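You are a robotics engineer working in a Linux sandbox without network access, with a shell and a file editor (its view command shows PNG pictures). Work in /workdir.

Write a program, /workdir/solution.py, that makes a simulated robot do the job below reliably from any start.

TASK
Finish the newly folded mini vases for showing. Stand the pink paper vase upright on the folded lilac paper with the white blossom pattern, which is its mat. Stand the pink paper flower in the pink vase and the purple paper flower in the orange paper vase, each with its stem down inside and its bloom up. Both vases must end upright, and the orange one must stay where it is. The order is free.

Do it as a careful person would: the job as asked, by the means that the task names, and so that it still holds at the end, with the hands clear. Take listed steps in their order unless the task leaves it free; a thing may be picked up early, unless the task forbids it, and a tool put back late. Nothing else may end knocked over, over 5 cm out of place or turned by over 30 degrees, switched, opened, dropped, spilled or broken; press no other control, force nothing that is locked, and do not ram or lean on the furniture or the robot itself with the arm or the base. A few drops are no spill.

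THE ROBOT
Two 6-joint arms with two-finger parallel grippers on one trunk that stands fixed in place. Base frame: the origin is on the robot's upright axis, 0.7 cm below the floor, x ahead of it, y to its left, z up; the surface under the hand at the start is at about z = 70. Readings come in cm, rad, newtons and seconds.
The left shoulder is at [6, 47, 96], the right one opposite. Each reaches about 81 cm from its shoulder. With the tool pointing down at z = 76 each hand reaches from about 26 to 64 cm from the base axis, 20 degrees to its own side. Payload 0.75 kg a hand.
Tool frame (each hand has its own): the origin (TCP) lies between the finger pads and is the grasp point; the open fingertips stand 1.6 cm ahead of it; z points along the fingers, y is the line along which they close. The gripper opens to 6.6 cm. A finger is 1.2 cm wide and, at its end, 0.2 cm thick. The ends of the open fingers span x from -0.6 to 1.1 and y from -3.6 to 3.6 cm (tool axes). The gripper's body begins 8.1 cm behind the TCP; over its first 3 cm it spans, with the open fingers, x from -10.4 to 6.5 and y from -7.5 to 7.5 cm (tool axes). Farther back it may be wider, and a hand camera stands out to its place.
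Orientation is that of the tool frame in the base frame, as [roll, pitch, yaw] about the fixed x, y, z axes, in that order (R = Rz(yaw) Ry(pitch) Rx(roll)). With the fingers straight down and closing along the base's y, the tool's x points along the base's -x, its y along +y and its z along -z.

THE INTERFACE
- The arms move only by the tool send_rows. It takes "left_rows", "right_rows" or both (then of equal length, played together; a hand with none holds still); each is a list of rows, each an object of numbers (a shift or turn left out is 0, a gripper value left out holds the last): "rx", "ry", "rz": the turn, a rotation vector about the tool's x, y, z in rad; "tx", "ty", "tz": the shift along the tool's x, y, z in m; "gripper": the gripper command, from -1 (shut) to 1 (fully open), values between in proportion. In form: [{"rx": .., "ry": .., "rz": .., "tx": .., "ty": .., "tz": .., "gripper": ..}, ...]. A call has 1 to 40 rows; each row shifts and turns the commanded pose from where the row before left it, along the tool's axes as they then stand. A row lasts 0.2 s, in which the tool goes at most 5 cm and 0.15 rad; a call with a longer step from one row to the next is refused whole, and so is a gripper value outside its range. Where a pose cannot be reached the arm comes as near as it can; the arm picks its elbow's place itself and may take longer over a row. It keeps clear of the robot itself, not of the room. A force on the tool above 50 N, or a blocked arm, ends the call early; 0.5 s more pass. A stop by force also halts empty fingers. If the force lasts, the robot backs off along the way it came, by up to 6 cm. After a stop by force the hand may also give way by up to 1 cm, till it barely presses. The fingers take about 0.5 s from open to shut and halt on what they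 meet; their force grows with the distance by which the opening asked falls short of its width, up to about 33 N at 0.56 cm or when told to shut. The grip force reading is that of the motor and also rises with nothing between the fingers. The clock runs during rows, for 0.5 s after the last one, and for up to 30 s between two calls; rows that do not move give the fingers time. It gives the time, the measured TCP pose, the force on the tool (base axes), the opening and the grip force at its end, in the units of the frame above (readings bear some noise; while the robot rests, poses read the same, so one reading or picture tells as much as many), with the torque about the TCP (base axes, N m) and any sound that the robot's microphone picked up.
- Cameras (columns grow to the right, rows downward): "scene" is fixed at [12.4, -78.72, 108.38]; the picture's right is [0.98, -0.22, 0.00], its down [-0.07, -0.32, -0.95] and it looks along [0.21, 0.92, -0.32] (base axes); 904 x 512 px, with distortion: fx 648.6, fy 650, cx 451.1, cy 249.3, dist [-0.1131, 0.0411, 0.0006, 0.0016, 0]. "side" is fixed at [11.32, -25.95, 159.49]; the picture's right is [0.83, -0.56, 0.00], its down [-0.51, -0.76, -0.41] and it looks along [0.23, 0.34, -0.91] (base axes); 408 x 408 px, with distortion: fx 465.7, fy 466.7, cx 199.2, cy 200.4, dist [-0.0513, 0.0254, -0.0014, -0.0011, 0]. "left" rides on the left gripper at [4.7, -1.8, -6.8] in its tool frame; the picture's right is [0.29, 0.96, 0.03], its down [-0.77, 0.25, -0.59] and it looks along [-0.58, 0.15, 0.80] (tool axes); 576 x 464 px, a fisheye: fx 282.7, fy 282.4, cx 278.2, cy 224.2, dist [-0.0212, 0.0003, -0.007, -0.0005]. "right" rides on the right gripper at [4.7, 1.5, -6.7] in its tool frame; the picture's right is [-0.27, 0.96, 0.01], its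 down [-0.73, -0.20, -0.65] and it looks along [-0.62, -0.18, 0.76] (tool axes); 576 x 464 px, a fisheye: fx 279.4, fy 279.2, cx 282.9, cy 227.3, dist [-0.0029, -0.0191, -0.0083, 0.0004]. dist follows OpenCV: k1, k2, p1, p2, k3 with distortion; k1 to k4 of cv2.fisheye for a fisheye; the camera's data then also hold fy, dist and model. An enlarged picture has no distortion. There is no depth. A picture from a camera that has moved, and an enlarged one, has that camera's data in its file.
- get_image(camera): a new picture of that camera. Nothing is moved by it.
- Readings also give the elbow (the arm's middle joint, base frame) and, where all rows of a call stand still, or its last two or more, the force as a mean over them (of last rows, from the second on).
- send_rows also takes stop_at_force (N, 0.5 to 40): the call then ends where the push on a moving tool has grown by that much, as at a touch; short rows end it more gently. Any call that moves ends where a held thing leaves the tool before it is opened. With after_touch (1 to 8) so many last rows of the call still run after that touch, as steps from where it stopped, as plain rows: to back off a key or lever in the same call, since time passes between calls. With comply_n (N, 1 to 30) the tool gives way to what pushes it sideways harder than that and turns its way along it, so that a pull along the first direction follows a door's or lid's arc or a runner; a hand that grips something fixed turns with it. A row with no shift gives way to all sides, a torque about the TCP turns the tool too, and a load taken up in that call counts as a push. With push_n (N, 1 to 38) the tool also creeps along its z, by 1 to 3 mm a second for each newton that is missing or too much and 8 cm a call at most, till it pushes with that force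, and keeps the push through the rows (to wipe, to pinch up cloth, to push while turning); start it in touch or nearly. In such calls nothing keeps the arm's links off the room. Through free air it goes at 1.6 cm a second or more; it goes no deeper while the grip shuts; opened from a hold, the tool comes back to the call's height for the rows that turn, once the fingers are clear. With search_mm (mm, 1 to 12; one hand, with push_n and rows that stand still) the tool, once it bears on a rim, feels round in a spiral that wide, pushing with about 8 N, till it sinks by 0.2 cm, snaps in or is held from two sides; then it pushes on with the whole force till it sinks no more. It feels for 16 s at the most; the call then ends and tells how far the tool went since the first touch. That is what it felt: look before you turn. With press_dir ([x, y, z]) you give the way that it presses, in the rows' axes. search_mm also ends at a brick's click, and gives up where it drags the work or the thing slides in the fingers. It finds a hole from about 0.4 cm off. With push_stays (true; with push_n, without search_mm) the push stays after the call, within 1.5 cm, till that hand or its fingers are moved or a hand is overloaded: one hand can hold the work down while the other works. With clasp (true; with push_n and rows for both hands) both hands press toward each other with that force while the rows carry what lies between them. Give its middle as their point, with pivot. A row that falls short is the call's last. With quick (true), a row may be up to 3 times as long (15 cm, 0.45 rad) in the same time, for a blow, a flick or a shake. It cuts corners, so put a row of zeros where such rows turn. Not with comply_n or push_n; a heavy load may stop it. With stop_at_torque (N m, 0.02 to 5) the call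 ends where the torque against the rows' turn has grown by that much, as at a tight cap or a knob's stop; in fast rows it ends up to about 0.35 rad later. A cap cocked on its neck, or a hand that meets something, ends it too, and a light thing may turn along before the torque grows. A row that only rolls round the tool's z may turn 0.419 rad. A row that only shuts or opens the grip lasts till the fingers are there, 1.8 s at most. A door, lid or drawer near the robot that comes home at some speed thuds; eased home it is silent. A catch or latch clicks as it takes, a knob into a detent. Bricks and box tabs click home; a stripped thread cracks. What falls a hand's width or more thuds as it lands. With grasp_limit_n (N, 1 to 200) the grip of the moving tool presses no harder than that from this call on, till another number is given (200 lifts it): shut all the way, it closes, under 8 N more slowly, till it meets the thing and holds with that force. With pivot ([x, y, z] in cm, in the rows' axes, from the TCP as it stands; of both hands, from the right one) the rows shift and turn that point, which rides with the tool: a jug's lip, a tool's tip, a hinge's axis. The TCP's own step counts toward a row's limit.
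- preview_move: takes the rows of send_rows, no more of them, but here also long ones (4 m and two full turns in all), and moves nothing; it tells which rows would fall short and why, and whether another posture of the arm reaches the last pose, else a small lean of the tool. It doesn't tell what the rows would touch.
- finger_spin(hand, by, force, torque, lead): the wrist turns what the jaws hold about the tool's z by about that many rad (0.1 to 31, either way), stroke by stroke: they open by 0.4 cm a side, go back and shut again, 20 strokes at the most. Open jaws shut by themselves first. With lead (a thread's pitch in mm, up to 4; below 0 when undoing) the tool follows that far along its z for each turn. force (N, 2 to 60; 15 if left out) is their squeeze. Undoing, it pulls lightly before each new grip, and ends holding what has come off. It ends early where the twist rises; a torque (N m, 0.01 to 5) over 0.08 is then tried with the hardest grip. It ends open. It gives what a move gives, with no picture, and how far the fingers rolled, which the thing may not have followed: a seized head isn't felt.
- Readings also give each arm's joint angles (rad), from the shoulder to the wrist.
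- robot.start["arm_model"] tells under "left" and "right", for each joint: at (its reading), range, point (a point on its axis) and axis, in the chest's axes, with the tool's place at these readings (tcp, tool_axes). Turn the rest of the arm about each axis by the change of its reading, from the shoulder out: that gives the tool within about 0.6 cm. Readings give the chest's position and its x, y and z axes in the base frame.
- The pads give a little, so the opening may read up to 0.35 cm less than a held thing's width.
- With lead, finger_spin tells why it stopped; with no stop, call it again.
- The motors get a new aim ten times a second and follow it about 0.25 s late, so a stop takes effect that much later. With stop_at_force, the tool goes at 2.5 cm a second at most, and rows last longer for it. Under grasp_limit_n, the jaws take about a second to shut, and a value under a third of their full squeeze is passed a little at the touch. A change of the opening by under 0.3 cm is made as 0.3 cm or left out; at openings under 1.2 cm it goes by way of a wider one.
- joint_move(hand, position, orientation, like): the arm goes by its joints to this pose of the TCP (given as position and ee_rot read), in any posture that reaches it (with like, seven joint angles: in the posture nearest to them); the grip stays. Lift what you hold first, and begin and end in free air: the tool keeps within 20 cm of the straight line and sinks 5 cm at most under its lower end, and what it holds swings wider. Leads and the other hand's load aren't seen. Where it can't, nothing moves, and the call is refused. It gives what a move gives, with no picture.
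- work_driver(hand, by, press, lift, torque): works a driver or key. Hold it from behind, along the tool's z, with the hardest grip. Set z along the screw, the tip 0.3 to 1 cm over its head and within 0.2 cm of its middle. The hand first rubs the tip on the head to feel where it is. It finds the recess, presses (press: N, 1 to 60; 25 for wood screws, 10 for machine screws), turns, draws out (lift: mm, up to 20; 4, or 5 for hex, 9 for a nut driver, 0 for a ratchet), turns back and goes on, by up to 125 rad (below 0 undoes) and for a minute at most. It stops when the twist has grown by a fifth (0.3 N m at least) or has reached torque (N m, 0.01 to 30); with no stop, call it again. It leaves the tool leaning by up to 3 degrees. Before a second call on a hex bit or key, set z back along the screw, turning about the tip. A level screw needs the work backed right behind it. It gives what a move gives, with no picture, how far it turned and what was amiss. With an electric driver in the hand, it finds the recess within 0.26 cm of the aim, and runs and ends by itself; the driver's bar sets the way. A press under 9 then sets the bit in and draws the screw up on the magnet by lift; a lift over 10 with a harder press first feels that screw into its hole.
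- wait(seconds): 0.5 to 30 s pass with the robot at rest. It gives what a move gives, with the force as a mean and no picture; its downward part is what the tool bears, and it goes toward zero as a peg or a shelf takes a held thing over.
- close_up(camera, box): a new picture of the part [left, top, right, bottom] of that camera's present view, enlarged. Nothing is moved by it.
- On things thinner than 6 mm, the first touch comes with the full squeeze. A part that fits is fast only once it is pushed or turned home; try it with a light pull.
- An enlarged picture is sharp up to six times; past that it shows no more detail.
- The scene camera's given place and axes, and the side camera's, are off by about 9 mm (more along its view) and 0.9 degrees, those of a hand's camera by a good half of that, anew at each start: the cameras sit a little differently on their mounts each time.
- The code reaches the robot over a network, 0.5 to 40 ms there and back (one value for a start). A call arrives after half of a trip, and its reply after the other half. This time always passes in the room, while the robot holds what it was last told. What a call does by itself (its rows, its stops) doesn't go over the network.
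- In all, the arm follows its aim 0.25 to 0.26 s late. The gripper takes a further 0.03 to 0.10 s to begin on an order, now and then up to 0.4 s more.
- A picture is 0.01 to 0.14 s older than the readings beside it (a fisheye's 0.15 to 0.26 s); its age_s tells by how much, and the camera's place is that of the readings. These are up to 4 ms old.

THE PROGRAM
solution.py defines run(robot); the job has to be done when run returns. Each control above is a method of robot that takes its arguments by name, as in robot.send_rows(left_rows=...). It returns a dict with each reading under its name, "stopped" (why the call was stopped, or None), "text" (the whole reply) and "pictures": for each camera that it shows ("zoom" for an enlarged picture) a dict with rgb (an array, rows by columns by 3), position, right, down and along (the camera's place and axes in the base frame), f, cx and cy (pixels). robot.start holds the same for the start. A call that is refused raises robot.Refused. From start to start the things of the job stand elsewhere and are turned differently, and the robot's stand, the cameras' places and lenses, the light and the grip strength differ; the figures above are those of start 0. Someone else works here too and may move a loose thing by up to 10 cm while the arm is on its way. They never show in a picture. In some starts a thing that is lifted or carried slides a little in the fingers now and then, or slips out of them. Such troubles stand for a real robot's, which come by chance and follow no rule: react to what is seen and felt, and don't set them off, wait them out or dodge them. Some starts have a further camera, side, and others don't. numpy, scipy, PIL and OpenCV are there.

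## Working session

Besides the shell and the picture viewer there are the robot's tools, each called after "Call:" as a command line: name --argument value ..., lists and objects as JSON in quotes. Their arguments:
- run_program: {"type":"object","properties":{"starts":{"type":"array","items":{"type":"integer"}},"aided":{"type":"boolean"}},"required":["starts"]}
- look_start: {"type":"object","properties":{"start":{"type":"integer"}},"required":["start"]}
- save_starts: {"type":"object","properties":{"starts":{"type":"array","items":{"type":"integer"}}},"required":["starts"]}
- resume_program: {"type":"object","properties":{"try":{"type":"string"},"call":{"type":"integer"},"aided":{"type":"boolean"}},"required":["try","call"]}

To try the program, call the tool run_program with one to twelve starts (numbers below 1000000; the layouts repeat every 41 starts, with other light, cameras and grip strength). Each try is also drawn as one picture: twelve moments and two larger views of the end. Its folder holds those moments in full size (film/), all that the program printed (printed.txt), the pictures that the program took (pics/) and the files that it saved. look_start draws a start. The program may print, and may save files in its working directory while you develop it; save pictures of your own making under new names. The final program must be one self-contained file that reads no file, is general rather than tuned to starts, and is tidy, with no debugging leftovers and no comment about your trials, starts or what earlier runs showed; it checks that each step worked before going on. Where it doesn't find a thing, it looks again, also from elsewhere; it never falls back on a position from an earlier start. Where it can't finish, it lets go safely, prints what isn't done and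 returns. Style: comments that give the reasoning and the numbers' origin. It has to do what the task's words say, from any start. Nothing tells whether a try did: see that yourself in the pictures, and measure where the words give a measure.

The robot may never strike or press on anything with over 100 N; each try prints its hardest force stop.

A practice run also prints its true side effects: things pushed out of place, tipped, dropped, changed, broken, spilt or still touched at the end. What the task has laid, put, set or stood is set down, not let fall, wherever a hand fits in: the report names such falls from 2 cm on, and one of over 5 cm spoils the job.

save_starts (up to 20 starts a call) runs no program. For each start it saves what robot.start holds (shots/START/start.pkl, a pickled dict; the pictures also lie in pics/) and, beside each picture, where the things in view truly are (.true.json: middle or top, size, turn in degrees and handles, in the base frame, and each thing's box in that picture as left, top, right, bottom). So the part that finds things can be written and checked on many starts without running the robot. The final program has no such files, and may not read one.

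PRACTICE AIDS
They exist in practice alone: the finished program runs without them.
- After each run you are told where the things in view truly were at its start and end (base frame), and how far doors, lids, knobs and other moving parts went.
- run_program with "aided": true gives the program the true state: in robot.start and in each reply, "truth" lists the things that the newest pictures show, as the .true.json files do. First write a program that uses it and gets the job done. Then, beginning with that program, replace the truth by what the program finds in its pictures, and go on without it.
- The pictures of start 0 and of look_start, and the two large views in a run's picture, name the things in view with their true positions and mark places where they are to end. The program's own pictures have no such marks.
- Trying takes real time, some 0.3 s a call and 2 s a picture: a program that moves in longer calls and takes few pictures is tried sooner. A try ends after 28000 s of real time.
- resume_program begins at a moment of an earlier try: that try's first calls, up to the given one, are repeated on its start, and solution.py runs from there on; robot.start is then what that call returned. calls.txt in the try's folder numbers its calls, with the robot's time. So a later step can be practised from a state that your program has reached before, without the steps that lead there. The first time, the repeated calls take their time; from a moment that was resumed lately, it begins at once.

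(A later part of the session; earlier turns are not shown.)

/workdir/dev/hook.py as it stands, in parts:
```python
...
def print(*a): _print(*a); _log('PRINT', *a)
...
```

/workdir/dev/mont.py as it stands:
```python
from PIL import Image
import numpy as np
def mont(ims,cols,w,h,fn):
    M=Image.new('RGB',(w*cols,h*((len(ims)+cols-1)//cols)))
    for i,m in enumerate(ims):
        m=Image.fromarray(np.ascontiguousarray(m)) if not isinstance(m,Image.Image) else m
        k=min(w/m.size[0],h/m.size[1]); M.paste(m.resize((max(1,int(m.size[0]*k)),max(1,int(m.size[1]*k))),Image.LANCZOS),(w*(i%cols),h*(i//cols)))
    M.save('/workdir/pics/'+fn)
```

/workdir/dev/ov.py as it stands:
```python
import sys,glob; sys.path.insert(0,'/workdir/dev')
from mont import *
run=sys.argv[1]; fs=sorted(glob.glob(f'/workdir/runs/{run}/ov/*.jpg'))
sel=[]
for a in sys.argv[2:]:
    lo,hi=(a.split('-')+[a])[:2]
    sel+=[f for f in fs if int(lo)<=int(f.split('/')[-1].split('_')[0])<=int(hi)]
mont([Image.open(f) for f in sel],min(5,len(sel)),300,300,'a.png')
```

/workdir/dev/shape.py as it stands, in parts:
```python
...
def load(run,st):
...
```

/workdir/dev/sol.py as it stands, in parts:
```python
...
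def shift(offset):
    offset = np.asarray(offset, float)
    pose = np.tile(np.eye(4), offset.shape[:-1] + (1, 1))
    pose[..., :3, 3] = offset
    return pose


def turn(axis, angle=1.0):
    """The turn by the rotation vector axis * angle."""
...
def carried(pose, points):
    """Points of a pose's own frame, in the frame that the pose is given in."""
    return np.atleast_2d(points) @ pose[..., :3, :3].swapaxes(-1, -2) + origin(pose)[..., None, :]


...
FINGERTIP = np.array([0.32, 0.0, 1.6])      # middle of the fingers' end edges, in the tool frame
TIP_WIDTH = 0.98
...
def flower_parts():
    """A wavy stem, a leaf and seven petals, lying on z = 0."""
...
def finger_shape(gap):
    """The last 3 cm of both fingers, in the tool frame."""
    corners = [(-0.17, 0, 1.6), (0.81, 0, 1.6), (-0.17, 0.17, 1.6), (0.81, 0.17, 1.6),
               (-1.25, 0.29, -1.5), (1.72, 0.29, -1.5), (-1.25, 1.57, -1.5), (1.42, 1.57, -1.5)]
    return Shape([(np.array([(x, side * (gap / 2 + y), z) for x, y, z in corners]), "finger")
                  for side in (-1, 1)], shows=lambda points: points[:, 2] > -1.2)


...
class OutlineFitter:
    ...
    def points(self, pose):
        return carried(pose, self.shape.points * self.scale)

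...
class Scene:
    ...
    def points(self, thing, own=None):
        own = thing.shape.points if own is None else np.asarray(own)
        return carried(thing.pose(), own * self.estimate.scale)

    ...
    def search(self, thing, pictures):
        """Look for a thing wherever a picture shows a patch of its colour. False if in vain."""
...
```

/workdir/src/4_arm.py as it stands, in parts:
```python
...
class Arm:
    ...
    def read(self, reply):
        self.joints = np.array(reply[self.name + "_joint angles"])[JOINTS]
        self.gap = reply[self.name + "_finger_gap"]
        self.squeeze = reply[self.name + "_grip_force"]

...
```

```bash
cd /workdir && python -c "
import pickle, numpy as np
np.set_printoptions(precision=3, suppress=True, linewidth=200)
mv=pickle.load(open('runs/040_start65/mv.pkl','rb'))
for name,n,q0,a0,goal,aim,q in mv:
    if 348<=n<=445 or 470<n<500:
        print(n,name[0],'goal',goal,'aim-goal',((aim-goal)*1000).round().astype(int),'q-goal',((q-goal)*1000).round().astype(int))
"; sed -n 380,390p runs/040_start65/calls.txt | cut -c1-250; python -c "
import pickle
s=pickle.load(open('/workdir/shots/24/start.pkl','rb'))
print(s['arm_model']['left']['range'])"
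```

```text
348 l goal [0.807 0.864 1.027 0.397 0.57  2.576] aim-goal [ 0 10 -8  1  2  3] q-goal [-2 16 -8 -3 11  7]
355 l goal [0.811 0.98  0.959 0.411 0.522 2.559] aim-goal [ 0  5 -4  3 -2 -7] q-goal [1 3 3 6 5 1]
356 l goal [0.812 0.98  0.959 0.411 0.522 2.56 ] aim-goal [ -1 -24  -5   1  -4  -8] q-goal [  0   3 -10  -1  10  -1]
357 l goal [0.812 0.98  0.959 0.41  0.522 2.559] aim-goal [ -1 -25   5   3  -9  -7] q-goal [  0   3 -10   5   7  -2]
358 l goal [0.812 0.98  0.959 0.411 0.522 2.559] aim-goal [ -1 -27  10   2 -12   0] q-goal [ 0  3 -8 -4  2  8]
359 l goal [0.812 0.98  0.959 0.411 0.522 2.559] aim-goal [ -1 -28  14   1 -13  -9] q-goal [  0   3  -1  11   0 -14]
360 l goal [0.812 0.98  0.958 0.411 0.522 2.559] aim-goal [ -1 -30  15   2 -13  -2] q-goal [ 0  3  4 -3 -4  5]
365 l goal [0.816 1.056 0.888 0.408 0.513 2.565] aim-goal [ 0  5 -4  2 -2  0] q-goal [-1 -5 -5  7  9 -5]
366 l goal [0.815 1.056 0.888 0.408 0.513 2.565] aim-goal [ 1  8  4 -1 -7  2] q-goal [ 0 -4 -5  9  2 -6]
367 l goal [0.815 1.056 0.888 0.408 0.513 2.565] aim-goal [ 1  9  7 -6 -8  5] q-goal [  0  -4  -5  13  -3 -13]
368 l goal [0.815 1.056 0.888 0.408 0.513 2.565] aim-goal [  1  11   9 -11  -4  10] q-goal [ 4 -4 -7 -7 -3  4]
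369 l goal [0.816 1.056 0.888 0.408 0.513 2.565] aim-goal [-2 13 13 -1 -3 -4] q-goal [ 3 -4 -5 -5 -3 -3]
370 l goal [0.816 1.056 0.888 0.408 0.513 2.565] aim-goal [-3 15 15  1 -2  8] q-goal [ 1 -4 -5  0 -2  6]
375 l goal [0.819 1.094 0.811 0.378 0.544 2.606] aim-goal [ 0  5 -4  2 -3  0] q-goal [  0   0 -13   8   6  -7]
376 l goal [0.819 1.094 0.811 0.378 0.544 2.606] aim-goal [ 0  6  5 -2 -3  3] q-goal [  0   2 -15  -3   4   0]
377 l goal [0.819 1.094 0.811 0.378 0.544 2.606] aim-goal [  0 -23  10   2  -5   3] q-goal [ 0 -1 -8  6 -5  0]
378 l goal [0.819 1.093 0.811 0.378 0.544 2.606] aim-goal [  0 -21  14  -2  -6   3] q-goal [  1  -4   1   6 -10  -4]
379 l goal [0.82  1.094 0.812 0.378 0.544 2.606] aim-goal [-1  6 13 -5 -1  3] q-goal [ 0 -5 -2 -4 -3 -4]
380 l goal [0.82  1.094 0.81  0.378 0.544 2.606] aim-goal [-1  8 15 -2  1  5] q-goal [-1 -5  0  6  2 -5]
413 l goal [0.817 1.045 0.809 0.372 0.578 2.622] aim-goal [   2  -15   88   75 -103  -77] q-goal [   2  -15   88   75 -103  -77]
414 l goal [0.817 1.045 0.809 0.372 0.578 2.622] aim-goal [-2  5 -4  2 -3  0] q-goal [  2 -19  22  19 -13 -18]
419 l goal [0.838 1.027 0.869 0.34  0.545 2.665] aim-goal [ 0 10  1 -3  0  5] q-goal [ -2 -23   5   7   0  -5]
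420 l goal [0.838 1.027 0.869 0.34  0.545 2.665] aim-goal [  1  15 -10  -6   1   7] q-goal [  2 -23   7  -8  -2   5]
421 l goal [0.838 1.027 0.869 0.34  0.545 2.665] aim-goal [ -3  20 -13   1   2  -5] q-goal [  2 -23   7   0  -7  -3]
422 l goal [0.838 1.027 0.869 0.34  0.545 2.665] aim-goal [ -4  25 -17   1   6   5] q-goal [  0 -23  -2  -3   7   2]
423 l goal [0.838 1.027 0.869 0.34  0.545 2.665] aim-goal [-5 30 -3  1  1 -4] q-goal [ -2 -16   7   0   7  -5]
424 l goal [0.838 1.027 0.869 0.34  0.545 2.665] aim-goal [ -1  35 -17   1  -3   5] q-goal [  0 -13   2  -1  -4   2]
429 l goal [0.843 1.109 0.788 0.326 0.537 2.677] aim-goal [ 0 10 -9 -3  2  5] q-goal [  2 -44  18  -7  -5   7]
430 l goal [0.843 1.109 0.788 0.326 0.537 2.677] aim-goal [ -3  15 -14   2   5  -6] q-goal [  0 -36  10   7   1 -14]
431 l goal [0.843 1.109 0.788 0.326 0.538 2.677] aim-goal [ -3  20 -19   0   4   3] q-goal [  0 -32   6   2  -2  -7]
432 l goal [0.843 1.109 0.788 0.326 0.536 2.677] aim-goal [ -3  25 -22  -1   6   7] q-goal [  0 -29  -1   2   0   4]
433 l goal [0.843 1.109 0.787 0.326 0.536 2.677] aim-goal [ -3  30 -21  -2   6  -1] q-goal [  0 -25   0  -8  -7   2]
434 l goal [0.843 1.109 0.787 0.326 0.537 2.677] aim-goal [ -3  35 -21   0   4  -2] q-goal [  0 -18  -2   2  -5  -7]
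439 l goal [0.842 1.11  0.784 0.334 0.542 2.676] aim-goal [-3 10 -9  1  2  5] q-goal [ -1 -19   8   3   3   3]
440 l goal [0.841 1.11  0.784 0.334 0.542 2.676] aim-goal [ -3  15 -13  -3   0  -5] q-goal [  0 -19   8   1 -10  -6]
441 l goal [0.841 1.11  0.784 0.335 0.542 2.676] aim-goal [ -3  20 -17  -4   3   5] q-goal [  0 -19   5  -5   1   3]
442 l goal [0.841 1.11  0.784 0.334 0.543 2.676] aim-goal [ -3  25 -19  -1   3  -3] q-goal [  0 -19   1   3   0  -6]
443 l goal [0.841 1.11  0.785 0.334 0.543 2.676] aim-goal [ -3  30 -20  -4   3   5] q-goal [  0 -19  -1   1  -5  -4]
444 l goal [0.841 1.11  0.784 0.335 0.542 2.676] aim-goal [ -3  35 -19  -5   3   7] q-goal [  0 -19   0  -2  -6   1]
471 l goal [0.461 0.966 0.6   0.061 0.9   0.25 ] aim-goal [ -3 -16 -13  -1   5  -6] q-goal [ -4 -20   6  25   1  -9]
480 l goal [0.46  0.962 0.685 0.078 0.817 0.225] aim-goal [ 0 14 -1 -6  1 -1] q-goal [ -3 -14  17  21  -4  -9]
481 l goal [0.46  0.962 0.685 0.078 0.817 0.225] aim-goal [  2  19 -18 -11   5   6] q-goal [ -3 -14   8  20   0  -7]
482 l goal [0.46  0.962 0.685 0.078 0.817 0.225] aim-goal [  3  24 -22 -16   6  10] q-goal [ -1 -16  -1  16   7  -5]
483 l goal [0.459 0.962 0.684 0.078 0.817 0.225] aim-goal [  5  29 -21 -21   3  13] q-goal [  2 -16  -2   8   3   0]
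484 l goal [0.461 0.962 0.685 0.078 0.817 0.225] aim-goal [  3  34  -8 -25   2  13] q-goal [  0 -14  18   1  -7   0]
485 l goal [0.461 0.962 0.685 0.079 0.817 0.225] aim-goal [  3  39 -24 -26   7  13] q-goal [ 0 -6 -6 -2 10  4]
494 l goal [0.461 0.952 0.788 0.08  0.723 0.22 ] aim-goal [ 0 14 -1  0  1 -1] q-goal [  0 -13  17  30  -4  -9]
495 l goal [0.461 0.952 0.788 0.08  0.723 0.22 ] aim-goal [  0  19 -18  -8   5   6] q-goal [  0 -13  13  30   1  -9]
496 l goal [0.461 0.952 0.788 0.08  0.724 0.22 ] aim-goal [  0  24 -23 -13   4  11] q-goal [  0 -13  -3  23   9  -9]
497 l goal [0.461 0.952 0.788 0.08  0.723 0.22 ] aim-goal [  0  29  -8 -18   3  15] q-goal [  0 -13  10  16   5   2]
498 l goal [0.461 0.952 0.788 0.08  0.723 0.22 ] aim-goal [  0  34 -24 -23   0   6] q-goal [  0 -13  -1   7  -2  -7]
499 l goal [0.461 0.952 0.787 0.08  0.723 0.22 ] aim-goal [  0  39 -23 -26   4  15] q-goal [  0 -11   0   6  -2  -5]
380 369.8 s send_rows
381 370.8 s send_rows
382 371.5 s send_rows
383 372.2 s send_rows
384 373.4 s send_rows
385 374.7 s send_rows
386 375.4 s send_rows
387 376.7 s send_rows
388 378.0 s send_rows
389 378.7 s send_rows
390 380.0 s send_rows
[[-3.05433, 3.05433], [-1.81514, 1.22173], [0.0, 0.0], [0.03491, 3.10669], [-3.05433, 3.05433], [-1.8326, 2.19911], [-3.05433, 3.05433]]
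```

```bash
cd /workdir && grep -l "out of reach" runs/*/log.txt | while read f; do echo "== $f"; grep -n -E "out of reach" $f | sed -E 's/hand out of reach, approached as far as the arm can//' | cut -c1-260 | head -3; n=$(grep -n "out of reach" $f | head -1 | cut -d: -f1); head -$n $f | grep travel | tail -1 | cut -c1-160; done
```

```text
== runs/010_start14/log.txt
39:[103   135] TEXT ["left : row 1 (row 1: the arm can't take that pose from this posture; short by 0.0 cm and 0.052 rad)"]
[ 66    85]   travel left [37.2, 20.0, 80.3] off [0.04, 0.01, 0.06] q [0.72, 0.46, 1.84, -0.02, 0.83, -1.19]
== runs/015_start28/log.txt
13:[ 35    35] TEXT ["right : row 8 (row 8: the arm would meet the robot's body; short by 0.4 cm and 0.0 rad)"]
15:[ 43    36] TEXT ["right : row 1 (row 1: the arm would meet the robot's body; short by 0.9 cm and 0.035 rad)"]
[ 29    32]   travel right [26.9, -20.3, 77.0] off [0.19, -0.01, 0.2] q [1.09, 0.52, 1.94, -0.43, 0.98, -0.54]
== runs/032_start4/log.txt
90:[335   278] TEXT ["right : row 13 (row 13: the arm would meet the robot's body; short by 0.4 cm and 0.0 rad)"]
112:[389   313] TEXT ["right : row 12 (row 12: the arm would meet the robot's body; short by 0.9 cm and 0.017 rad)"]
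113:[390   314] TEXT ["right : row 1 (row 1: the arm would meet the robot's body; short by 0.4 cm and 0.017 rad)"]
[328   273]   travel right [25.1, -22.8, 79.8] off [-0.07, -0.22, -0.25] q [0.9, 0.25, 2.25, -0.01, 0.69, -1.02]
== runs/034_start7/log.txt
43:[169   186] TEXT ["right : row 11 (row 11: the arm would meet the robot's body; short by 0.6 cm and 0.017 rad)"]
[ 25    28]   travel right [29.3, -19.2, 80.1] off [-0.04, 0.07, 0.35] q [0.9, 0.29, 2.15, -0.21, 0.58, 0.75]
== runs/040_start65/log.txt
120:[387   377] TEXT ["left : row 1 (row 1: the arm can't take that pose from this posture; short by 0.0 cm and 0.052 rad)"]
[348   333]   travel left [50.1, -4.9, 86.8] off [-0.03, 0.14, -0.86] q [0.8, 0.88, 1.02, 0.39, 0.58, 2.58]
```

```bash
cd /workdir && ls runs/040_start65/ && python dev/ov.py 040_start65 239-242 371-374 435-438 467-470 && echo ok
```

```text
calls.txt
clutter.npy
film
film.png
log.txt
mv.pkl
ov
pics
printed.txt
solution.py
ok
```

View /workdir/pics/a.png

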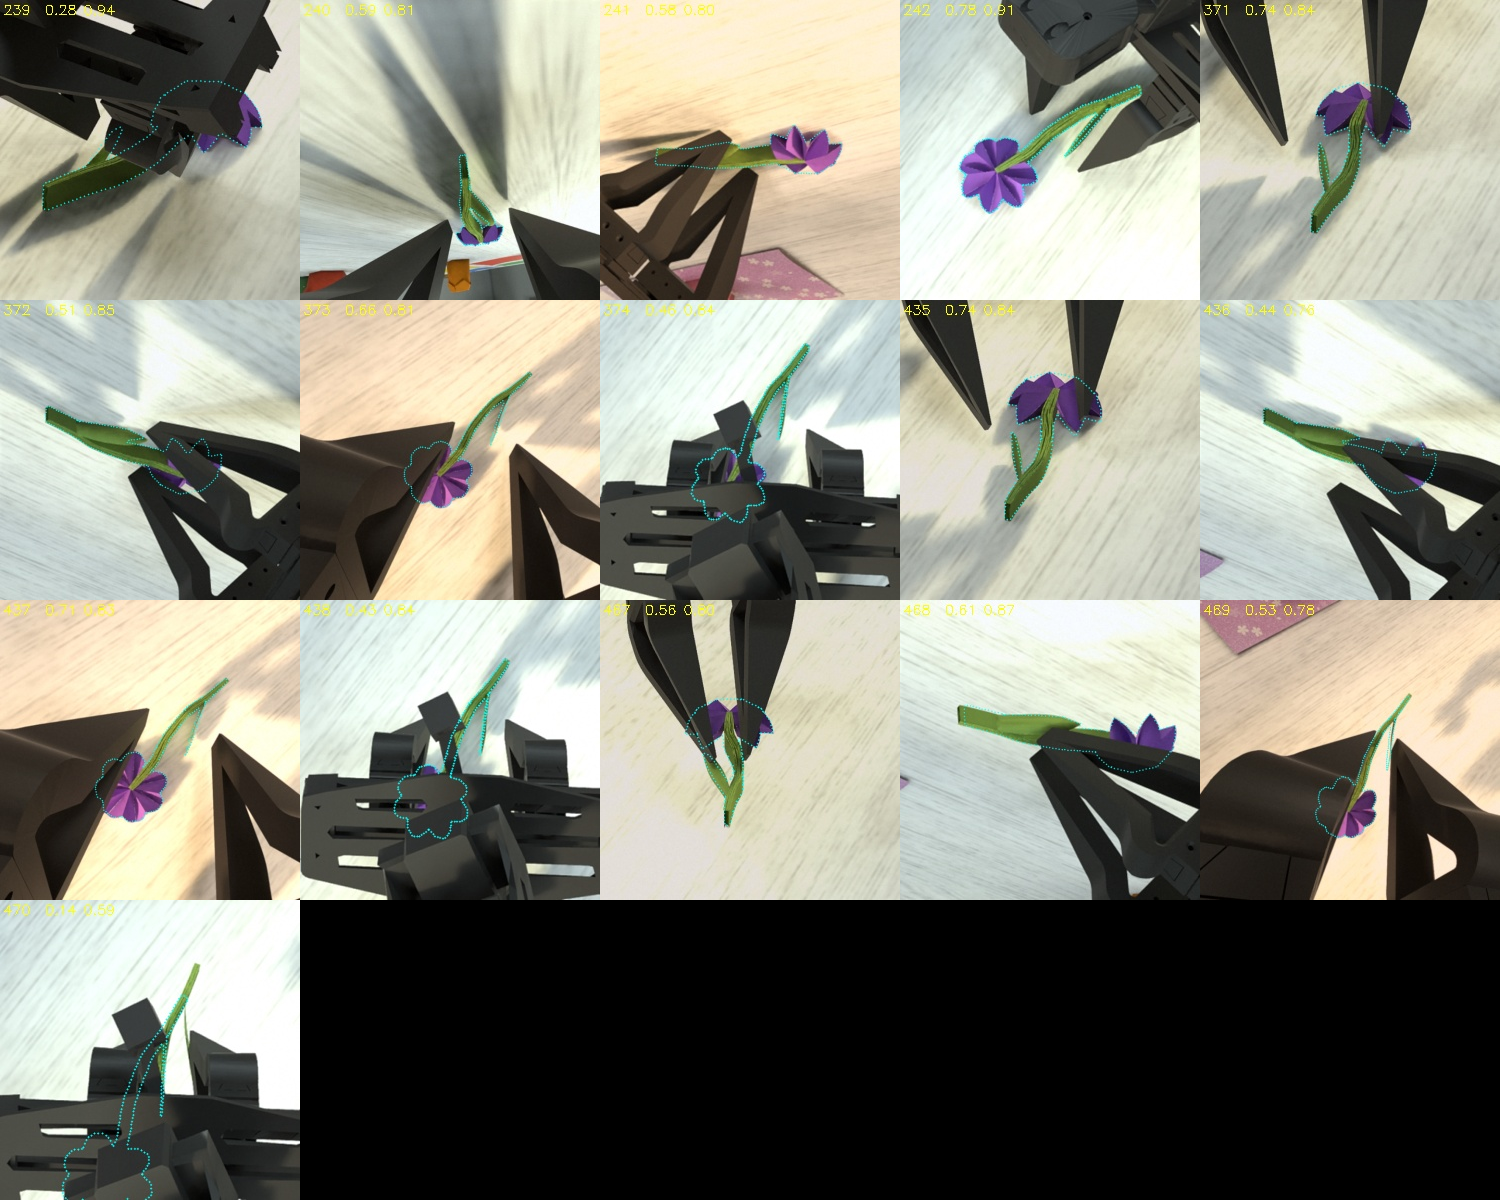

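```bash
cd /workdir && cat > solution.py <<'E'
import numpy as np
def run(robot):
    for t in robot.start.get('truth') or []:
        if 'purple' in t['name']: print(t)
    for i in range(6):
        r = robot.wait(seconds=0.5)
        print(r['left_joint angles'], r['right_joint angles'])
E
python - <<'E'
import pickle, numpy as np, glob
rows=[]
for f in glob.glob('/workdir/runs/03[69]_*/mv.pkl')+glob.glob('/workdir/runs/040_*/mv.pkl'):
    mv=pickle.load(open(f,'rb')) or []
    for name,n,q0,a0,goal,aim,q in mv:
        if np.abs(goal-q0).max()<0.03: rows.append([goal[4], goal[1], *((q-goal)*1000)])
r=np.array(rows); print(len(r))
for lo,hi in [(0,.3),(.3,.45),(.45,.6),(.6,.75),(.75,.9),(.9,1.1),(1.1,1.4),(1.4,2.2)]:
    m=(r[:,0]>=lo)&(r[:,0]<hi)
    if m.any(): print(lo,hi,m.sum(), np.sqrt((r[m,2:]**2).mean(0)).round(1), np.median(np.abs(r[m,2:]),0).round(1))
E
```

```text
1703
0.3 0.45 124 [ 1.6  3.6  4.6  9.5  4.8 10.1] [0.8 1.8 2.  6.6 3.2 7.2]
0.45 0.6 353 [1.7 5.6 4.3 8.6 3.9 8.2] [0.3 2.4 2.3 5.  2.4 5.9]
0.6 0.75 420 [1.8 3.8 4.9 6.6 4.4 6.4] [0.8 2.5 2.3 4.  2.6 4.1]
0.75 0.9 199 [1.4 4.2 4.8 6.  4.2 5.3] [0.3 2.9 2.7 3.3 2.2 3. ]
0.9 1.1 208 [1.5 3.5 4.4 4.7 3.9 4.7] [0.4 2.2 2.4 2.3 2.  3. ]
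1.1 1.4 323 [1.7 3.7 4.2 4.1 3.9 3.5] [0.7 2.6 2.7 2.  2.5 2. ]
1.4 2.2 76 [1.4 3.5 4.7 3.7 3.9 4.1] [0.2 2.2 2.9 2.  2.4 2. ]
```

Call:
resume_program --try "040_start65" --call 381 --aided true

```text
start 65: the program ran to its end; ended at 377 s after 6 calls; force stops 0; side effects: purple flower broken; purple flower is still touched; picture: runs/041_start65/film.png
truly, at the start (base frame, cm): pink paper vase middle [54.0, -28.8, 81.4], turned -109.0 degrees; lilac blossom paper middle [67.8, -16.5, 78.7], its own corners [[72.3, -9.1, 78.6], [70.7, -24.7, 78.6], [70.7, -24.7, 78.6], [72.3, -9.1, 78.6]], 51% lying open; purple paper flower middle [54.4, -1.6, 79.1], turned 61.0 degrees; orange paper vase top [69.4, 14.3, 78.8], turned -63.0 degrees; pink paper flower middle [48.7, -25.9, 79.1], turned 68.0 degrees; pink paper vase top [54.0, -28.8, 78.8], turned -109.0 degrees; bone folder middle [58.3, -40.5, 78.9], turned -12.0 degrees
truly, at the end (base frame, cm): pink paper vase middle [67.0, -17.4, 81.5], turned -5.0 degrees; lilac blossom paper middle [67.8, -16.4, 78.7], its own corners [[72.3, -9.0, 78.6], [70.7, -24.6, 78.6], [70.7, -24.6, 78.6], [72.3, -9.0, 78.6]], 52% lying open; purple paper flower middle [52.4, -9.0, 79.1], turned 91.0 degrees; orange paper vase top [69.4, 14.3, 78.8], turned -63.0 degrees; pink paper flower middle [67.5, -16.8, 83.5], turned 44.0 degrees; pink paper vase top [66.9, -17.4, 78.9], turned -5.0 degrees; orange paper vase middle [69.4, 14.3, 81.4], turned -63.0 degrees; cotton swab middle [80.1, -1.3, 82.5], turned -80.0 degrees; cotton swab middle [80.2, -1.8, 82.9], turned -55.0 degrees; cotton swab middle [80.5, -2.0, 82.4], turned -163.0 degrees; cotton swab middle [80.7, -2.1, 82.5],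 turned -111.0 degrees; cotton swab middle [80.4, -0.5, 82.5], turned -171.0 degrees; cotton swab middle [80.9, -1.7, 82.4], turned -92.0 degrees; red paper vase middle [80.8, -1.5, 80.8], turned -114.0 degrees; cotton swab middle [80.9, -1.4, 82.5], turned -137.0 degrees; cotton swab middle [81.0, -1.8, 82.2], turned -98.0 degrees
{'name': 'purple paper flower', 'centre': [52.4, -9.0, 79.1], 'size': [10.5, 4.0, 1.2], 'yaw': 91.0, 'tilt': 1, 'foot_top_z': [78.4, 79.7]}
[0.819, 1.089, 0.0, 0.808, 0.377, 0.548, 2.602] [0.492, -0.59, 0.0, 2.175, 0.131, 1.297, -0.375]
[0.819, 1.089, 0.0, 0.808, 0.377, 0.548, 2.602] [0.492, -0.59, 0.0, 2.175, 0.131, 1.297, -0.375]
[0.819, 1.089, 0.0, 0.808, 0.377, 0.548, 2.602] [0.492, -0.59, 0.0, 2.175, 0.131, 1.297, -0.375]
[0.819, 1.089, 0.0, 0.808, 0.377, 0.548, 2.602] [0.492, -0.59, 0.0, 2.175, 0.131, 1.297, -0.375]
[0.819, 1.089, 0.0, 0.808, 0.377, 0.548, 2.602] [0.492, -0.59, 0.0, 2.175, 0.131, 1.297, -0.375]
[0.819, 1.089, 0.0, 0.808, 0.377, 0.548, 2.602] [0.492, -0.59, 0.0, 2.175, 0.131, 1.297, -0.375]
```

Call:
resume_program --try "040_start65" --call 364 --aided true

```text
start 65: the program ran to its end; ended at 353 s after 6 calls; force stops 0; side effects: none; picture: runs/042_start65/film.png
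truly, at the start (base frame, cm): pink paper vase middle [54.0, -28.8, 81.4], turned -109.0 degrees; lilac blossom paper middle [67.8, -16.5, 78.7], its own corners [[72.3, -9.1, 78.6], [70.7, -24.7, 78.6], [70.7, -24.7, 78.6], [72.3, -9.1, 78.6]], 51% lying open; purple paper flower middle [54.4, -1.6, 79.1], turned 61.0 degrees; orange paper vase top [69.4, 14.3, 78.8], turned -63.0 degrees; pink paper flower middle [48.7, -25.9, 79.1], turned 68.0 degrees; pink paper vase top [54.0, -28.8, 78.8], turned -109.0 degrees; bone folder middle [58.3, -40.5, 78.9], turned -12.0 degrees
truly, at the end (base frame, cm): pink paper vase middle [67.0, -17.4, 81.5], turned -5.0 degrees; lilac blossom paper middle [67.8, -16.4, 78.7], its own corners [[72.3, -9.0, 78.6], [70.7, -24.6, 78.6], [70.7, -24.6, 78.6], [72.3, -9.0, 78.6]], 52% lying open; purple paper flower middle [51.7, -7.6, 79.1], turned 91.0 degrees; orange paper vase top [69.4, 14.3, 78.8], turned -63.0 degrees; pink paper flower middle [67.5, -16.8, 83.5], turned 44.0 degrees; pink paper vase top [66.9, -17.4, 78.9], turned -5.0 degrees; orange paper vase middle [69.4, 14.3, 81.4], turned -63.0 degrees; cotton swab middle [80.1, -1.3, 82.5], turned -80.0 degrees; cotton swab middle [80.2, -1.8, 82.9], turned -55.0 degrees; cotton swab middle [80.5, -2.0, 82.4], turned -163.0 degrees; cotton swab middle [80.7, -2.1, 82.5], turned -111.0 degrees; cotton swab middle [80.4, -0.5, 82.5], turned -171.0 degrees; cotton swab middle [80.9, -1.7, 82.4], turned -92.0 degrees; cotton swab middle [80.9, -1.4, 82.5], turned -137.0 degrees; red paper vase middle [80.8, -1.5, 80.8], turned -114.0 degrees; cotton swab middle [81.0, -1.8, 82.2], turned -98.0 degrees
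{'name': 'purple paper flower', 'centre': [51.7, -7.6, 79.1], 'size': [10.5, 4.0, 1.2], 'yaw': 91.0, 'tilt': 0, 'foot_top_z': [78.5, 79.7]}
[0.812, 0.983, 0.0, 0.962, 0.408, 0.518, 2.564] [0.492, -0.59, 0.0, 2.175, 0.131, 1.297, -0.375]
[0.812, 0.983, 0.0, 0.962, 0.408, 0.518, 2.564] [0.492, -0.59, 0.0, 2.175, 0.131, 1.297, -0.375]
[0.812, 0.983, 0.0, 0.962, 0.408, 0.518, 2.564] [0.492, -0.59, 0.0, 2.175, 0.131, 1.297, -0.375]
[0.812, 0.983, 0.0, 0.962, 0.408, 0.518, 2.564] [0.492, -0.59, 0.0, 2.175, 0.131, 1.297, -0.375]
[0.812, 0.983, 0.0, 0.962, 0.408, 0.518, 2.564] [0.492, -0.59, 0.0, 2.175, 0.131, 1.297, -0.375]
[0.812, 0.983, 0.0, 0.962, 0.408, 0.518, 2.564] [0.492, -0.59, 0.0, 2.175, 0.131, 1.297, -0.375]
```

```bash
cd /workdir && cat > dev/clear.py <<'E'
import sys; sys.path.insert(0,'dev')
from sol import *
from scipy.spatial import ConvexHull
bloom=np.concatenate([p for p,m in flower_parts() if m=='own'])
def clearance(pose,gap,s):
    eq=ConvexHull(bloom*s).equations
    sh=finger_shape(gap); out=[]
    for idx,_ in sh.parts:
        P=sh.points[idx]
        # extend
        P=np.vstack([P[:4],P[:4]+(P[4:]-P[:4])*2])
        pts=np.concatenate([np.linspace(a+(b-a)*u, c+(d-c)*u,60) for (a,b,c,d) in [(P[0],P[2],P[4],P[6]),(P[1],P[3],P[5],P[7]),(P[0],P[1],P[4],P[5])] for u in np.linspace(0,1,8)])
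        w=carried(pose,pts); out.append((w@eq[:,:3].T+eq[:,3]).max(1).min())
    return min(out)
down = turn(Y, np.pi) @ shift(-FINGERTIP)
for s in (0.92,1.05,1.2):
  print('scale',s)
  for lean in (20,28,35,42):
    line=f'{lean}: '
    for side in (0,np.pi):
      for skew in (0,-.3,.3):
        spot = shift(s * np.array([-0.3, 0.24, 0])) @ turn(Z, 0.14)
        h = 0.3 + TIP_WIDTH / 2 * abs(np.sin(np.radians(lean)))
        p = spot @ shift(h * Z) @ turn(Z, skew) @ turn(Y, np.radians(lean)) @ turn(Z, side) @ down
        line+=f' {clearance(p,1.66*s+2,s):.2f}/{min(clearance(p,g,s) for g in np.linspace(1.5*s,1.66*s+2,6)):.2f}'
      line+=' |'
    print(line)
E
python dev/clear.py; grep -h "MOVE.*flower" runs/036_*/log.txt runs/039_*/log.txt runs/040_*/log.txt | sed -E 's/.*cost [0-9.]+ z (\[[^]]*\]) x (\[[^]]*\]).*/\1 \2/' | sort | uniq -c
```

```text
scale 0.92
20:  0.93/0.59 1.11/0.72 0.44/0.37 | 0.96/0.64 1.15/0.75 0.47/0.42 |
28:  0.82/0.44 1.00/0.61 0.33/0.24 | 0.88/0.50 1.06/0.67 0.39/0.30 |
35:  0.63/0.30 0.86/0.44 0.21/0.14 | 0.71/0.37 0.93/0.52 0.27/0.19 |
42:  0.43/0.16 0.72/0.28 0.08/0.02 | 0.51/0.23 0.79/0.36 0.13/0.07 |
scale 1.05
20:  1.02/0.69 1.24/0.85 0.51/0.44 | 1.06/0.77 1.28/0.89 0.54/0.50 |
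28:  0.90/0.52 1.08/0.71 0.37/0.28 | 0.97/0.59 1.17/0.78 0.44/0.35 |
35:  0.67/0.35 0.89/0.52 0.22/0.16 | 0.77/0.43 0.97/0.60 0.29/0.22 |
42:  0.44/0.18 0.72/0.31 0.06/0.01 | 0.55/0.25 0.79/0.40 0.13/0.08 |
scale 1.2
20:  1.14/0.82 1.38/0.98 0.58/0.53 | 1.19/0.90 1.44/1.04 0.62/0.60 |
28:  0.99/0.60 1.19/0.83 0.41/0.33 | 1.07/0.69 1.30/0.91 0.50/0.40 |
35:  0.72/0.40 0.92/0.58 0.23/0.16 | 0.84/0.49 1.03/0.69 0.31/0.26 |
42:  0.46/0.20 0.71/0.35 0.04/0.01 | 0.58/0.28 0.81/0.46 0.13/0.09 |
     11 [-0.21, -0.03, -0.98] [-0.97, -0.14, 0.21]
      1 [-0.31, -0.15, -0.94] [-0.85, -0.4, 0.34]
     18 [-0.34, -0.05, -0.94] [-0.93, -0.13, 0.34]
      1 [-0.34, -0.05, -0.94] [0.93, 0.13, -0.34]
     24 [-0.46, -0.07, -0.88] [-0.87, -0.12, 0.47]
      3 [-0.46, -0.07, -0.88] [0.87, 0.12, -0.47]
      6 [-0.57, -0.08, -0.82] [-0.81, -0.11, 0.57]
      1 [-0.57, -0.08, -0.82] [0.81, 0.11, -0.57]
      2 [-0.61, -0.29, -0.74] [-0.67, -0.32, 0.67]
      1 [-0.66, -0.09, -0.74] [-0.74, -0.1, 0.67]
      3 [0.0, 0.0, -1.0] [-0.99, -0.14, -0.0]
      5 [0.42, 0.06, -0.91] [-0.9, -0.13, -0.42]
      3 [0.64, 0.09, -0.77] [-0.76, -0.11, -0.64]
```

```bash
cd /workdir && python - <<'E'
import re,glob,numpy as np
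rows=[]
for f in sorted(glob.glob('runs/039_*/log.txt')+glob.glob('runs/040_*/log.txt')):
    off=None;mv=None;q=None
    for l in open(f):
        if 'MOVE' in l: mv=l
        m=re.search(r'travel.* q (\[.*\])',l)
        if m: q=eval(m[1])
        m=re.search(r'settle (\d+) calls; off (\[[^]]*\])',l)
        if m: off=eval(m[2]); n=int(m[1])
        m=re.search(r'pinch (.*) (True|False) d \S+ low (\S+)',l)
        if m and 'flower' in mv:
            z=eval(re.search(r' z (\[[^]]*\])',mv)[1])
            rows.append((float(m[3])-0.3-off[2],off[2],n,f[5:-8],z[0],q[4],q[1],m[1][-18:],m[2]))
rows.sort()
for r in rows[:6]+rows[-10:]: print(*[round(x,2) if isinstance(x,float) else x for x in r])
print(len(rows), np.std([r[0] for r in rows]), np.percentile([r[1] for r in rows],[0,5,25,50,75,95,100]))
print([ (r[3],round(r[0],2),r[7],r[8]) for r in rows if r[4]>0.1])
E
python -c "
import pickle, numpy as np
np.set_printoptions(precision=3, suppress=True, linewidth=200)
mv=pickle.load(open('runs/040_start65/mv.pkl','rb'))
for name,n,q0,a0,goal,aim,q in mv:
    if 236<=n<=312:
        print(n,name[0],'q0-goal',((q0-goal)*1000).round().astype(int),'aim-goal',((aim-goal)*1000).round().astype(int),'q-goal',((q-goal)*1000).round().astype(int), q0, q)
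"
```

```text
-0.72 1.48 6 040_start65 -0.61 0.58 0.88  1.46:0.0 1.24:1.8 True
-0.23 -0.09 3 040_start32 -0.21 0.71 0.52  1.82:0.0 1.58:1.6 True
-0.22 -0.07 1 040_start35 0.42 1.36 0.57  1.86:0.1 1.58:1.1 True
-0.19 0.06 6 039_start24 0.64 0.74 0.76  1.77:0.1 1.51:1.4 True
-0.17 -0.04 2 040_start31 -0.21 0.62 0.03  1.83:0.0 1.58:1.6 True
-0.15 0.04 2 039_start30 0.0 1.42 0.82  1.70:0.0 1.56:3.4 True
0.09 -0.02 6 039_start27 -0.21 1.51 1.01  1.83:0.2 1.57:1.9 True
0.09 -0.01 2 040_start36 -0.34 0.56 0.61  1.71:0.1 1.56:4.4 True
0.09 0.07 6 040_start39 -0.46 1.61 0.5  1.87:0.1 1.61:1.0 True
0.1 -0.03 6 039_start19 -0.34 0.66 0.23  1.79:0.0 1.56:2.6 True
0.1 -0.13 6 039_start23 -0.34 0.87 0.49  1.84:0.1 1.61:1.4 True
0.12 -0.03 1 040_start33 -0.21 1.44 0.86  1.84:0.2 1.60:1.6 True
0.2 -0.1 1 040_start31 0.0 1.44 0.9  1.79:0.1 1.58:1.6 True
0.2 0.03 2 039_start27 -0.46 1.47 0.89  1.18:0.0 0.94:0.1 False
0.29 -0.01 5 040_start65 0.64 0.75 0.77  1.19:0.0 0.97:0.0 False
0.39 -0.2 6 039_start20 0.42 1.34 0.93  1.45:0.1 1.23:1.2 True
60 0.14320342950579856 [-0.2    -0.11   -0.0725 -0.04    0.0025  0.165   1.48  ]
[('040_start35', -0.22, ' 1.86:0.1 1.58:1.1', 'True'), ('039_start24', -0.19, ' 1.77:0.1 1.51:1.4', 'True'), ('040_start65', -0.15, ' 1.75:0.0 1.53:1.6', 'True'), ('039_start24', -0.09, ' 1.18:0.1 0.97:0.2', 'False'), ('040_start65', 0.29, ' 1.19:0.0 0.97:0.0', 'False'), ('039_start20', 0.39, ' 1.45:0.1 1.23:1.2', 'True')]
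237 r q0-goal [ -8 -65  51 -14  20   6] aim-goal [ 2 16 -8  5 -2 -4] q-goal [-1  1  4  4  7 -8] [ 0.62   0.88   1.112  0.656  0.702 -0.988] [ 0.627  0.946  1.065  0.674  0.689 -1.002]
238 r q0-goal [ 0  0  4  4  7 -8] aim-goal [  3  15 -10  -3  -5   6] q-goal [ 0  3 -5 -2  6  3] [ 0.627  0.946  1.065  0.674  0.689 -1.002] [ 0.627  0.949  1.056  0.668  0.688 -0.991]
243 r q0-goal [ -4   8 -15  -1  18  13] aim-goal [  3 -22   5   4  -8   0] q-goal [-3  7 -8 -8  7  6] [ 0.627  0.949  1.056  0.668  0.688 -0.991] [ 0.628  0.948  1.063  0.661  0.677 -0.998]
244 r q0-goal [-3  7 -8 -8  7  6] aim-goal [  4 -26   9   8 -12  -3] q-goal [-3  7 -3  5  2 -5] [ 0.628  0.948  1.063  0.661  0.677 -0.998] [ 0.628  0.948  1.068  0.674  0.672 -1.009]
245 r q0-goal [-3  7 -3  5  2 -5] aim-goal [  5 -30  10  -1 -13   4] q-goal [-1  0  8  6 -9 -1] [ 0.628  0.948  1.068  0.674  0.672 -1.009] [ 0.63   0.941  1.079  0.675  0.661 -1.005]
246 r q0-goal [ 0  0  8  6 -9  0] aim-goal [  6 -30  -6  -4  -4   5] q-goal [  2   0   4 -11  -2   7] [ 0.63   0.941  1.079  0.675  0.661 -1.005] [ 0.632  0.941  1.075  0.658  0.668 -0.998]
247 r q0-goal [  0   0   4 -11  -2   6] aim-goal [  4 -30  -8   7  -3  -1] q-goal [ 0 -2  4  1 -2  0] [ 0.632  0.941  1.075  0.658  0.668 -0.998] [ 0.632  0.939  1.075  0.67   0.668 -1.004]
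280 r q0-goal [  0  43   5  39 -39 -49] aim-goal [  2 -30 -10   1  -2   5] q-goal [ 0  0  3  3 -4 -7] [ 0.634  0.937  1.07   0.67   0.668 -1.002] [ 0.634  0.894  1.068  0.634  0.703 -0.96 ]
285 r q0-goal [ -21  -23   32   67   23 -128] aim-goal [  6  13 -12  -1  -7   8] q-goal [ 1 -4 -1  0 -1  3] [ 0.634  0.894  1.068  0.634  0.703 -0.96 ] [ 0.656  0.913  1.035  0.567  0.679 -0.829]
286 r q0-goal [ 0 -4  0  0  0  3] aim-goal [  5  15 -11  -1  -6   0] q-goal [ 0 -2  0  0 -7 -2] [ 0.656  0.913  1.035  0.567  0.679 -0.829] [ 0.656  0.915  1.035  0.567  0.672 -0.834]
287 r q0-goal [ 0 -2  0  0 -8 -2] aim-goal [  5  15 -11  -1   0   7] q-goal [ 0 -1 -2 -2 -3  3] [ 0.656  0.915  1.035  0.567  0.672 -0.834] [ 0.656  0.916  1.033  0.565  0.677 -0.829]
288 r q0-goal [ 0  0 -3 -2 -3  3] aim-goal [ 5 16  4  6  1  0] q-goal [ 0  0  2  2 -1 -1] [ 0.656  0.916  1.033  0.565  0.677 -0.829] [ 0.656  0.916  1.038  0.569  0.679 -0.833]
293 r q0-goal [ -6 -70  58  -4  15   0] aim-goal [  5  16 -12   5  -6   6] q-goal [ 1  0  4  3 -6  2] [ 0.656  0.916  1.038  0.569  0.679 -0.833] [ 0.663  0.986  0.984  0.576  0.658 -0.831]
298 r q0-goal [ 0  3 -5  3  6  7] aim-goal [  4 -28   2  -2  -3   1] q-goal [ 0  3 -6 -9  9  7] [ 0.663  0.986  0.984  0.576  0.658 -0.831] [ 0.663  0.986  0.983  0.564  0.661 -0.831]
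311 r q0-goal [  0  43   5  33 -41 -41] aim-goal [  1 -30 -13   3   1   3] q-goal [ 0  3 -6  1  3  0] [ 0.667  0.984  0.988  0.564  0.658 -0.833] [ 0.667  0.944  0.977  0.532  0.702 -0.792]
```

```bash
cd /workdir && cp -r src src_040 && PYTHONPATH=dev python - <<'E'
from ed import *
import inspect, ed; print(inspect.getsource(ed))
E
```

```text
def sub(f,a,b):
    f='/workdir/src/'+f; s=open(f).read(); assert s.count(a)==1,(f,a,s.count(a)); open(f,'w').write(s.replace(a,b))
def between(f,a,b,new):
    f='/workdir/src/'+f; s=open(f).read(); assert s.count(a)==1,(f,a,s.count(a)); i=s.index(a); j=s.index(b,i); open(f,'w').write(s[:i]+new+s[j:])
```

```bash
cd /workdir && python - <<'E'
s=open('dev/clear.py').read()
s=s.replace("spot = shift(s * np.array([-0.3, 0.24, 0])) @ turn(Z, 0.14)","spot = shift(s * np.array([-0.06, 1.08, 0])) @ turn(Z, 0.14+skew) @ shift(-0.8*s*Y)")
s=s.replace("spot @ shift(h * Z) @ turn(Z, skew) @","spot @ shift(h * Z - 0.62*np.radians(lean)*X) @").replace("(20,28,35,42)","(-40,-25,0,12,20,28,35,42)").replace("(0.92,1.05,1.2)","(0.92,1.15)")
open('dev/clear.py','w').write(s)
E
python dev/clear.py
```

```text
scale 0.92
-40:  0.80/0.53 1.17/0.77 0.20/0.10 | 0.80/0.53 1.17/0.77 0.20/0.10 |
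-25:  0.74/0.51 1.17/0.75 0.13/0.05 | 0.74/0.51 1.17/0.75 0.13/0.05 |
0:  0.77/0.56 1.20/0.81 0.08/0.01 | 0.77/0.58 1.20/0.83 0.08/0.02 |
12:  0.85/0.57 1.26/0.83 0.17/0.11 | 0.88/0.62 1.30/0.87 0.18/0.12 |
20:  0.85/0.51 1.23/0.82 0.23/0.14 | 0.88/0.57 1.27/0.86 0.24/0.18 |
28:  0.80/0.43 1.16/0.77 0.20/0.10 | 0.87/0.49 1.22/0.83 0.25/0.15 |
35:  0.65/0.33 1.04/0.63 0.14/0.06 | 0.74/0.40 1.12/0.71 0.19/0.12 |
42:  0.49/0.22 0.90/0.47 0.06/-0.01 | 0.58/0.30 0.98/0.56 0.12/0.06 |
scale 1.15
-40:  0.90/0.73 1.44/1.03 0.21/0.14 | 0.90/0.73 1.44/1.03 0.21/0.14 |
-25:  0.90/0.72 1.43/1.03 0.14/0.09 | 0.90/0.72 1.43/1.03 0.14/0.09 |
0:  0.93/0.79 1.47/1.10 0.13/0.10 | 0.93/0.81 1.47/1.13 0.13/0.11 |
12:  0.99/0.75 1.50/1.08 0.21/0.17 | 1.02/0.82 1.55/1.12 0.23/0.19 |
20:  0.96/0.64 1.44/1.03 0.24/0.17 | 1.00/0.70 1.49/1.08 0.26/0.22 |
28:  0.89/0.51 1.30/0.94 0.18/0.09 | 0.96/0.58 1.41/1.02 0.25/0.16 |
35:  0.69/0.36 1.09/0.73 0.08/0.00 | 0.80/0.45 1.19/0.84 0.15/0.07 |
42:  0.48/0.20 0.90/0.50 -0.03/-0.09 | 0.58/0.30 0.99/0.63 0.04/-0.03 |
```

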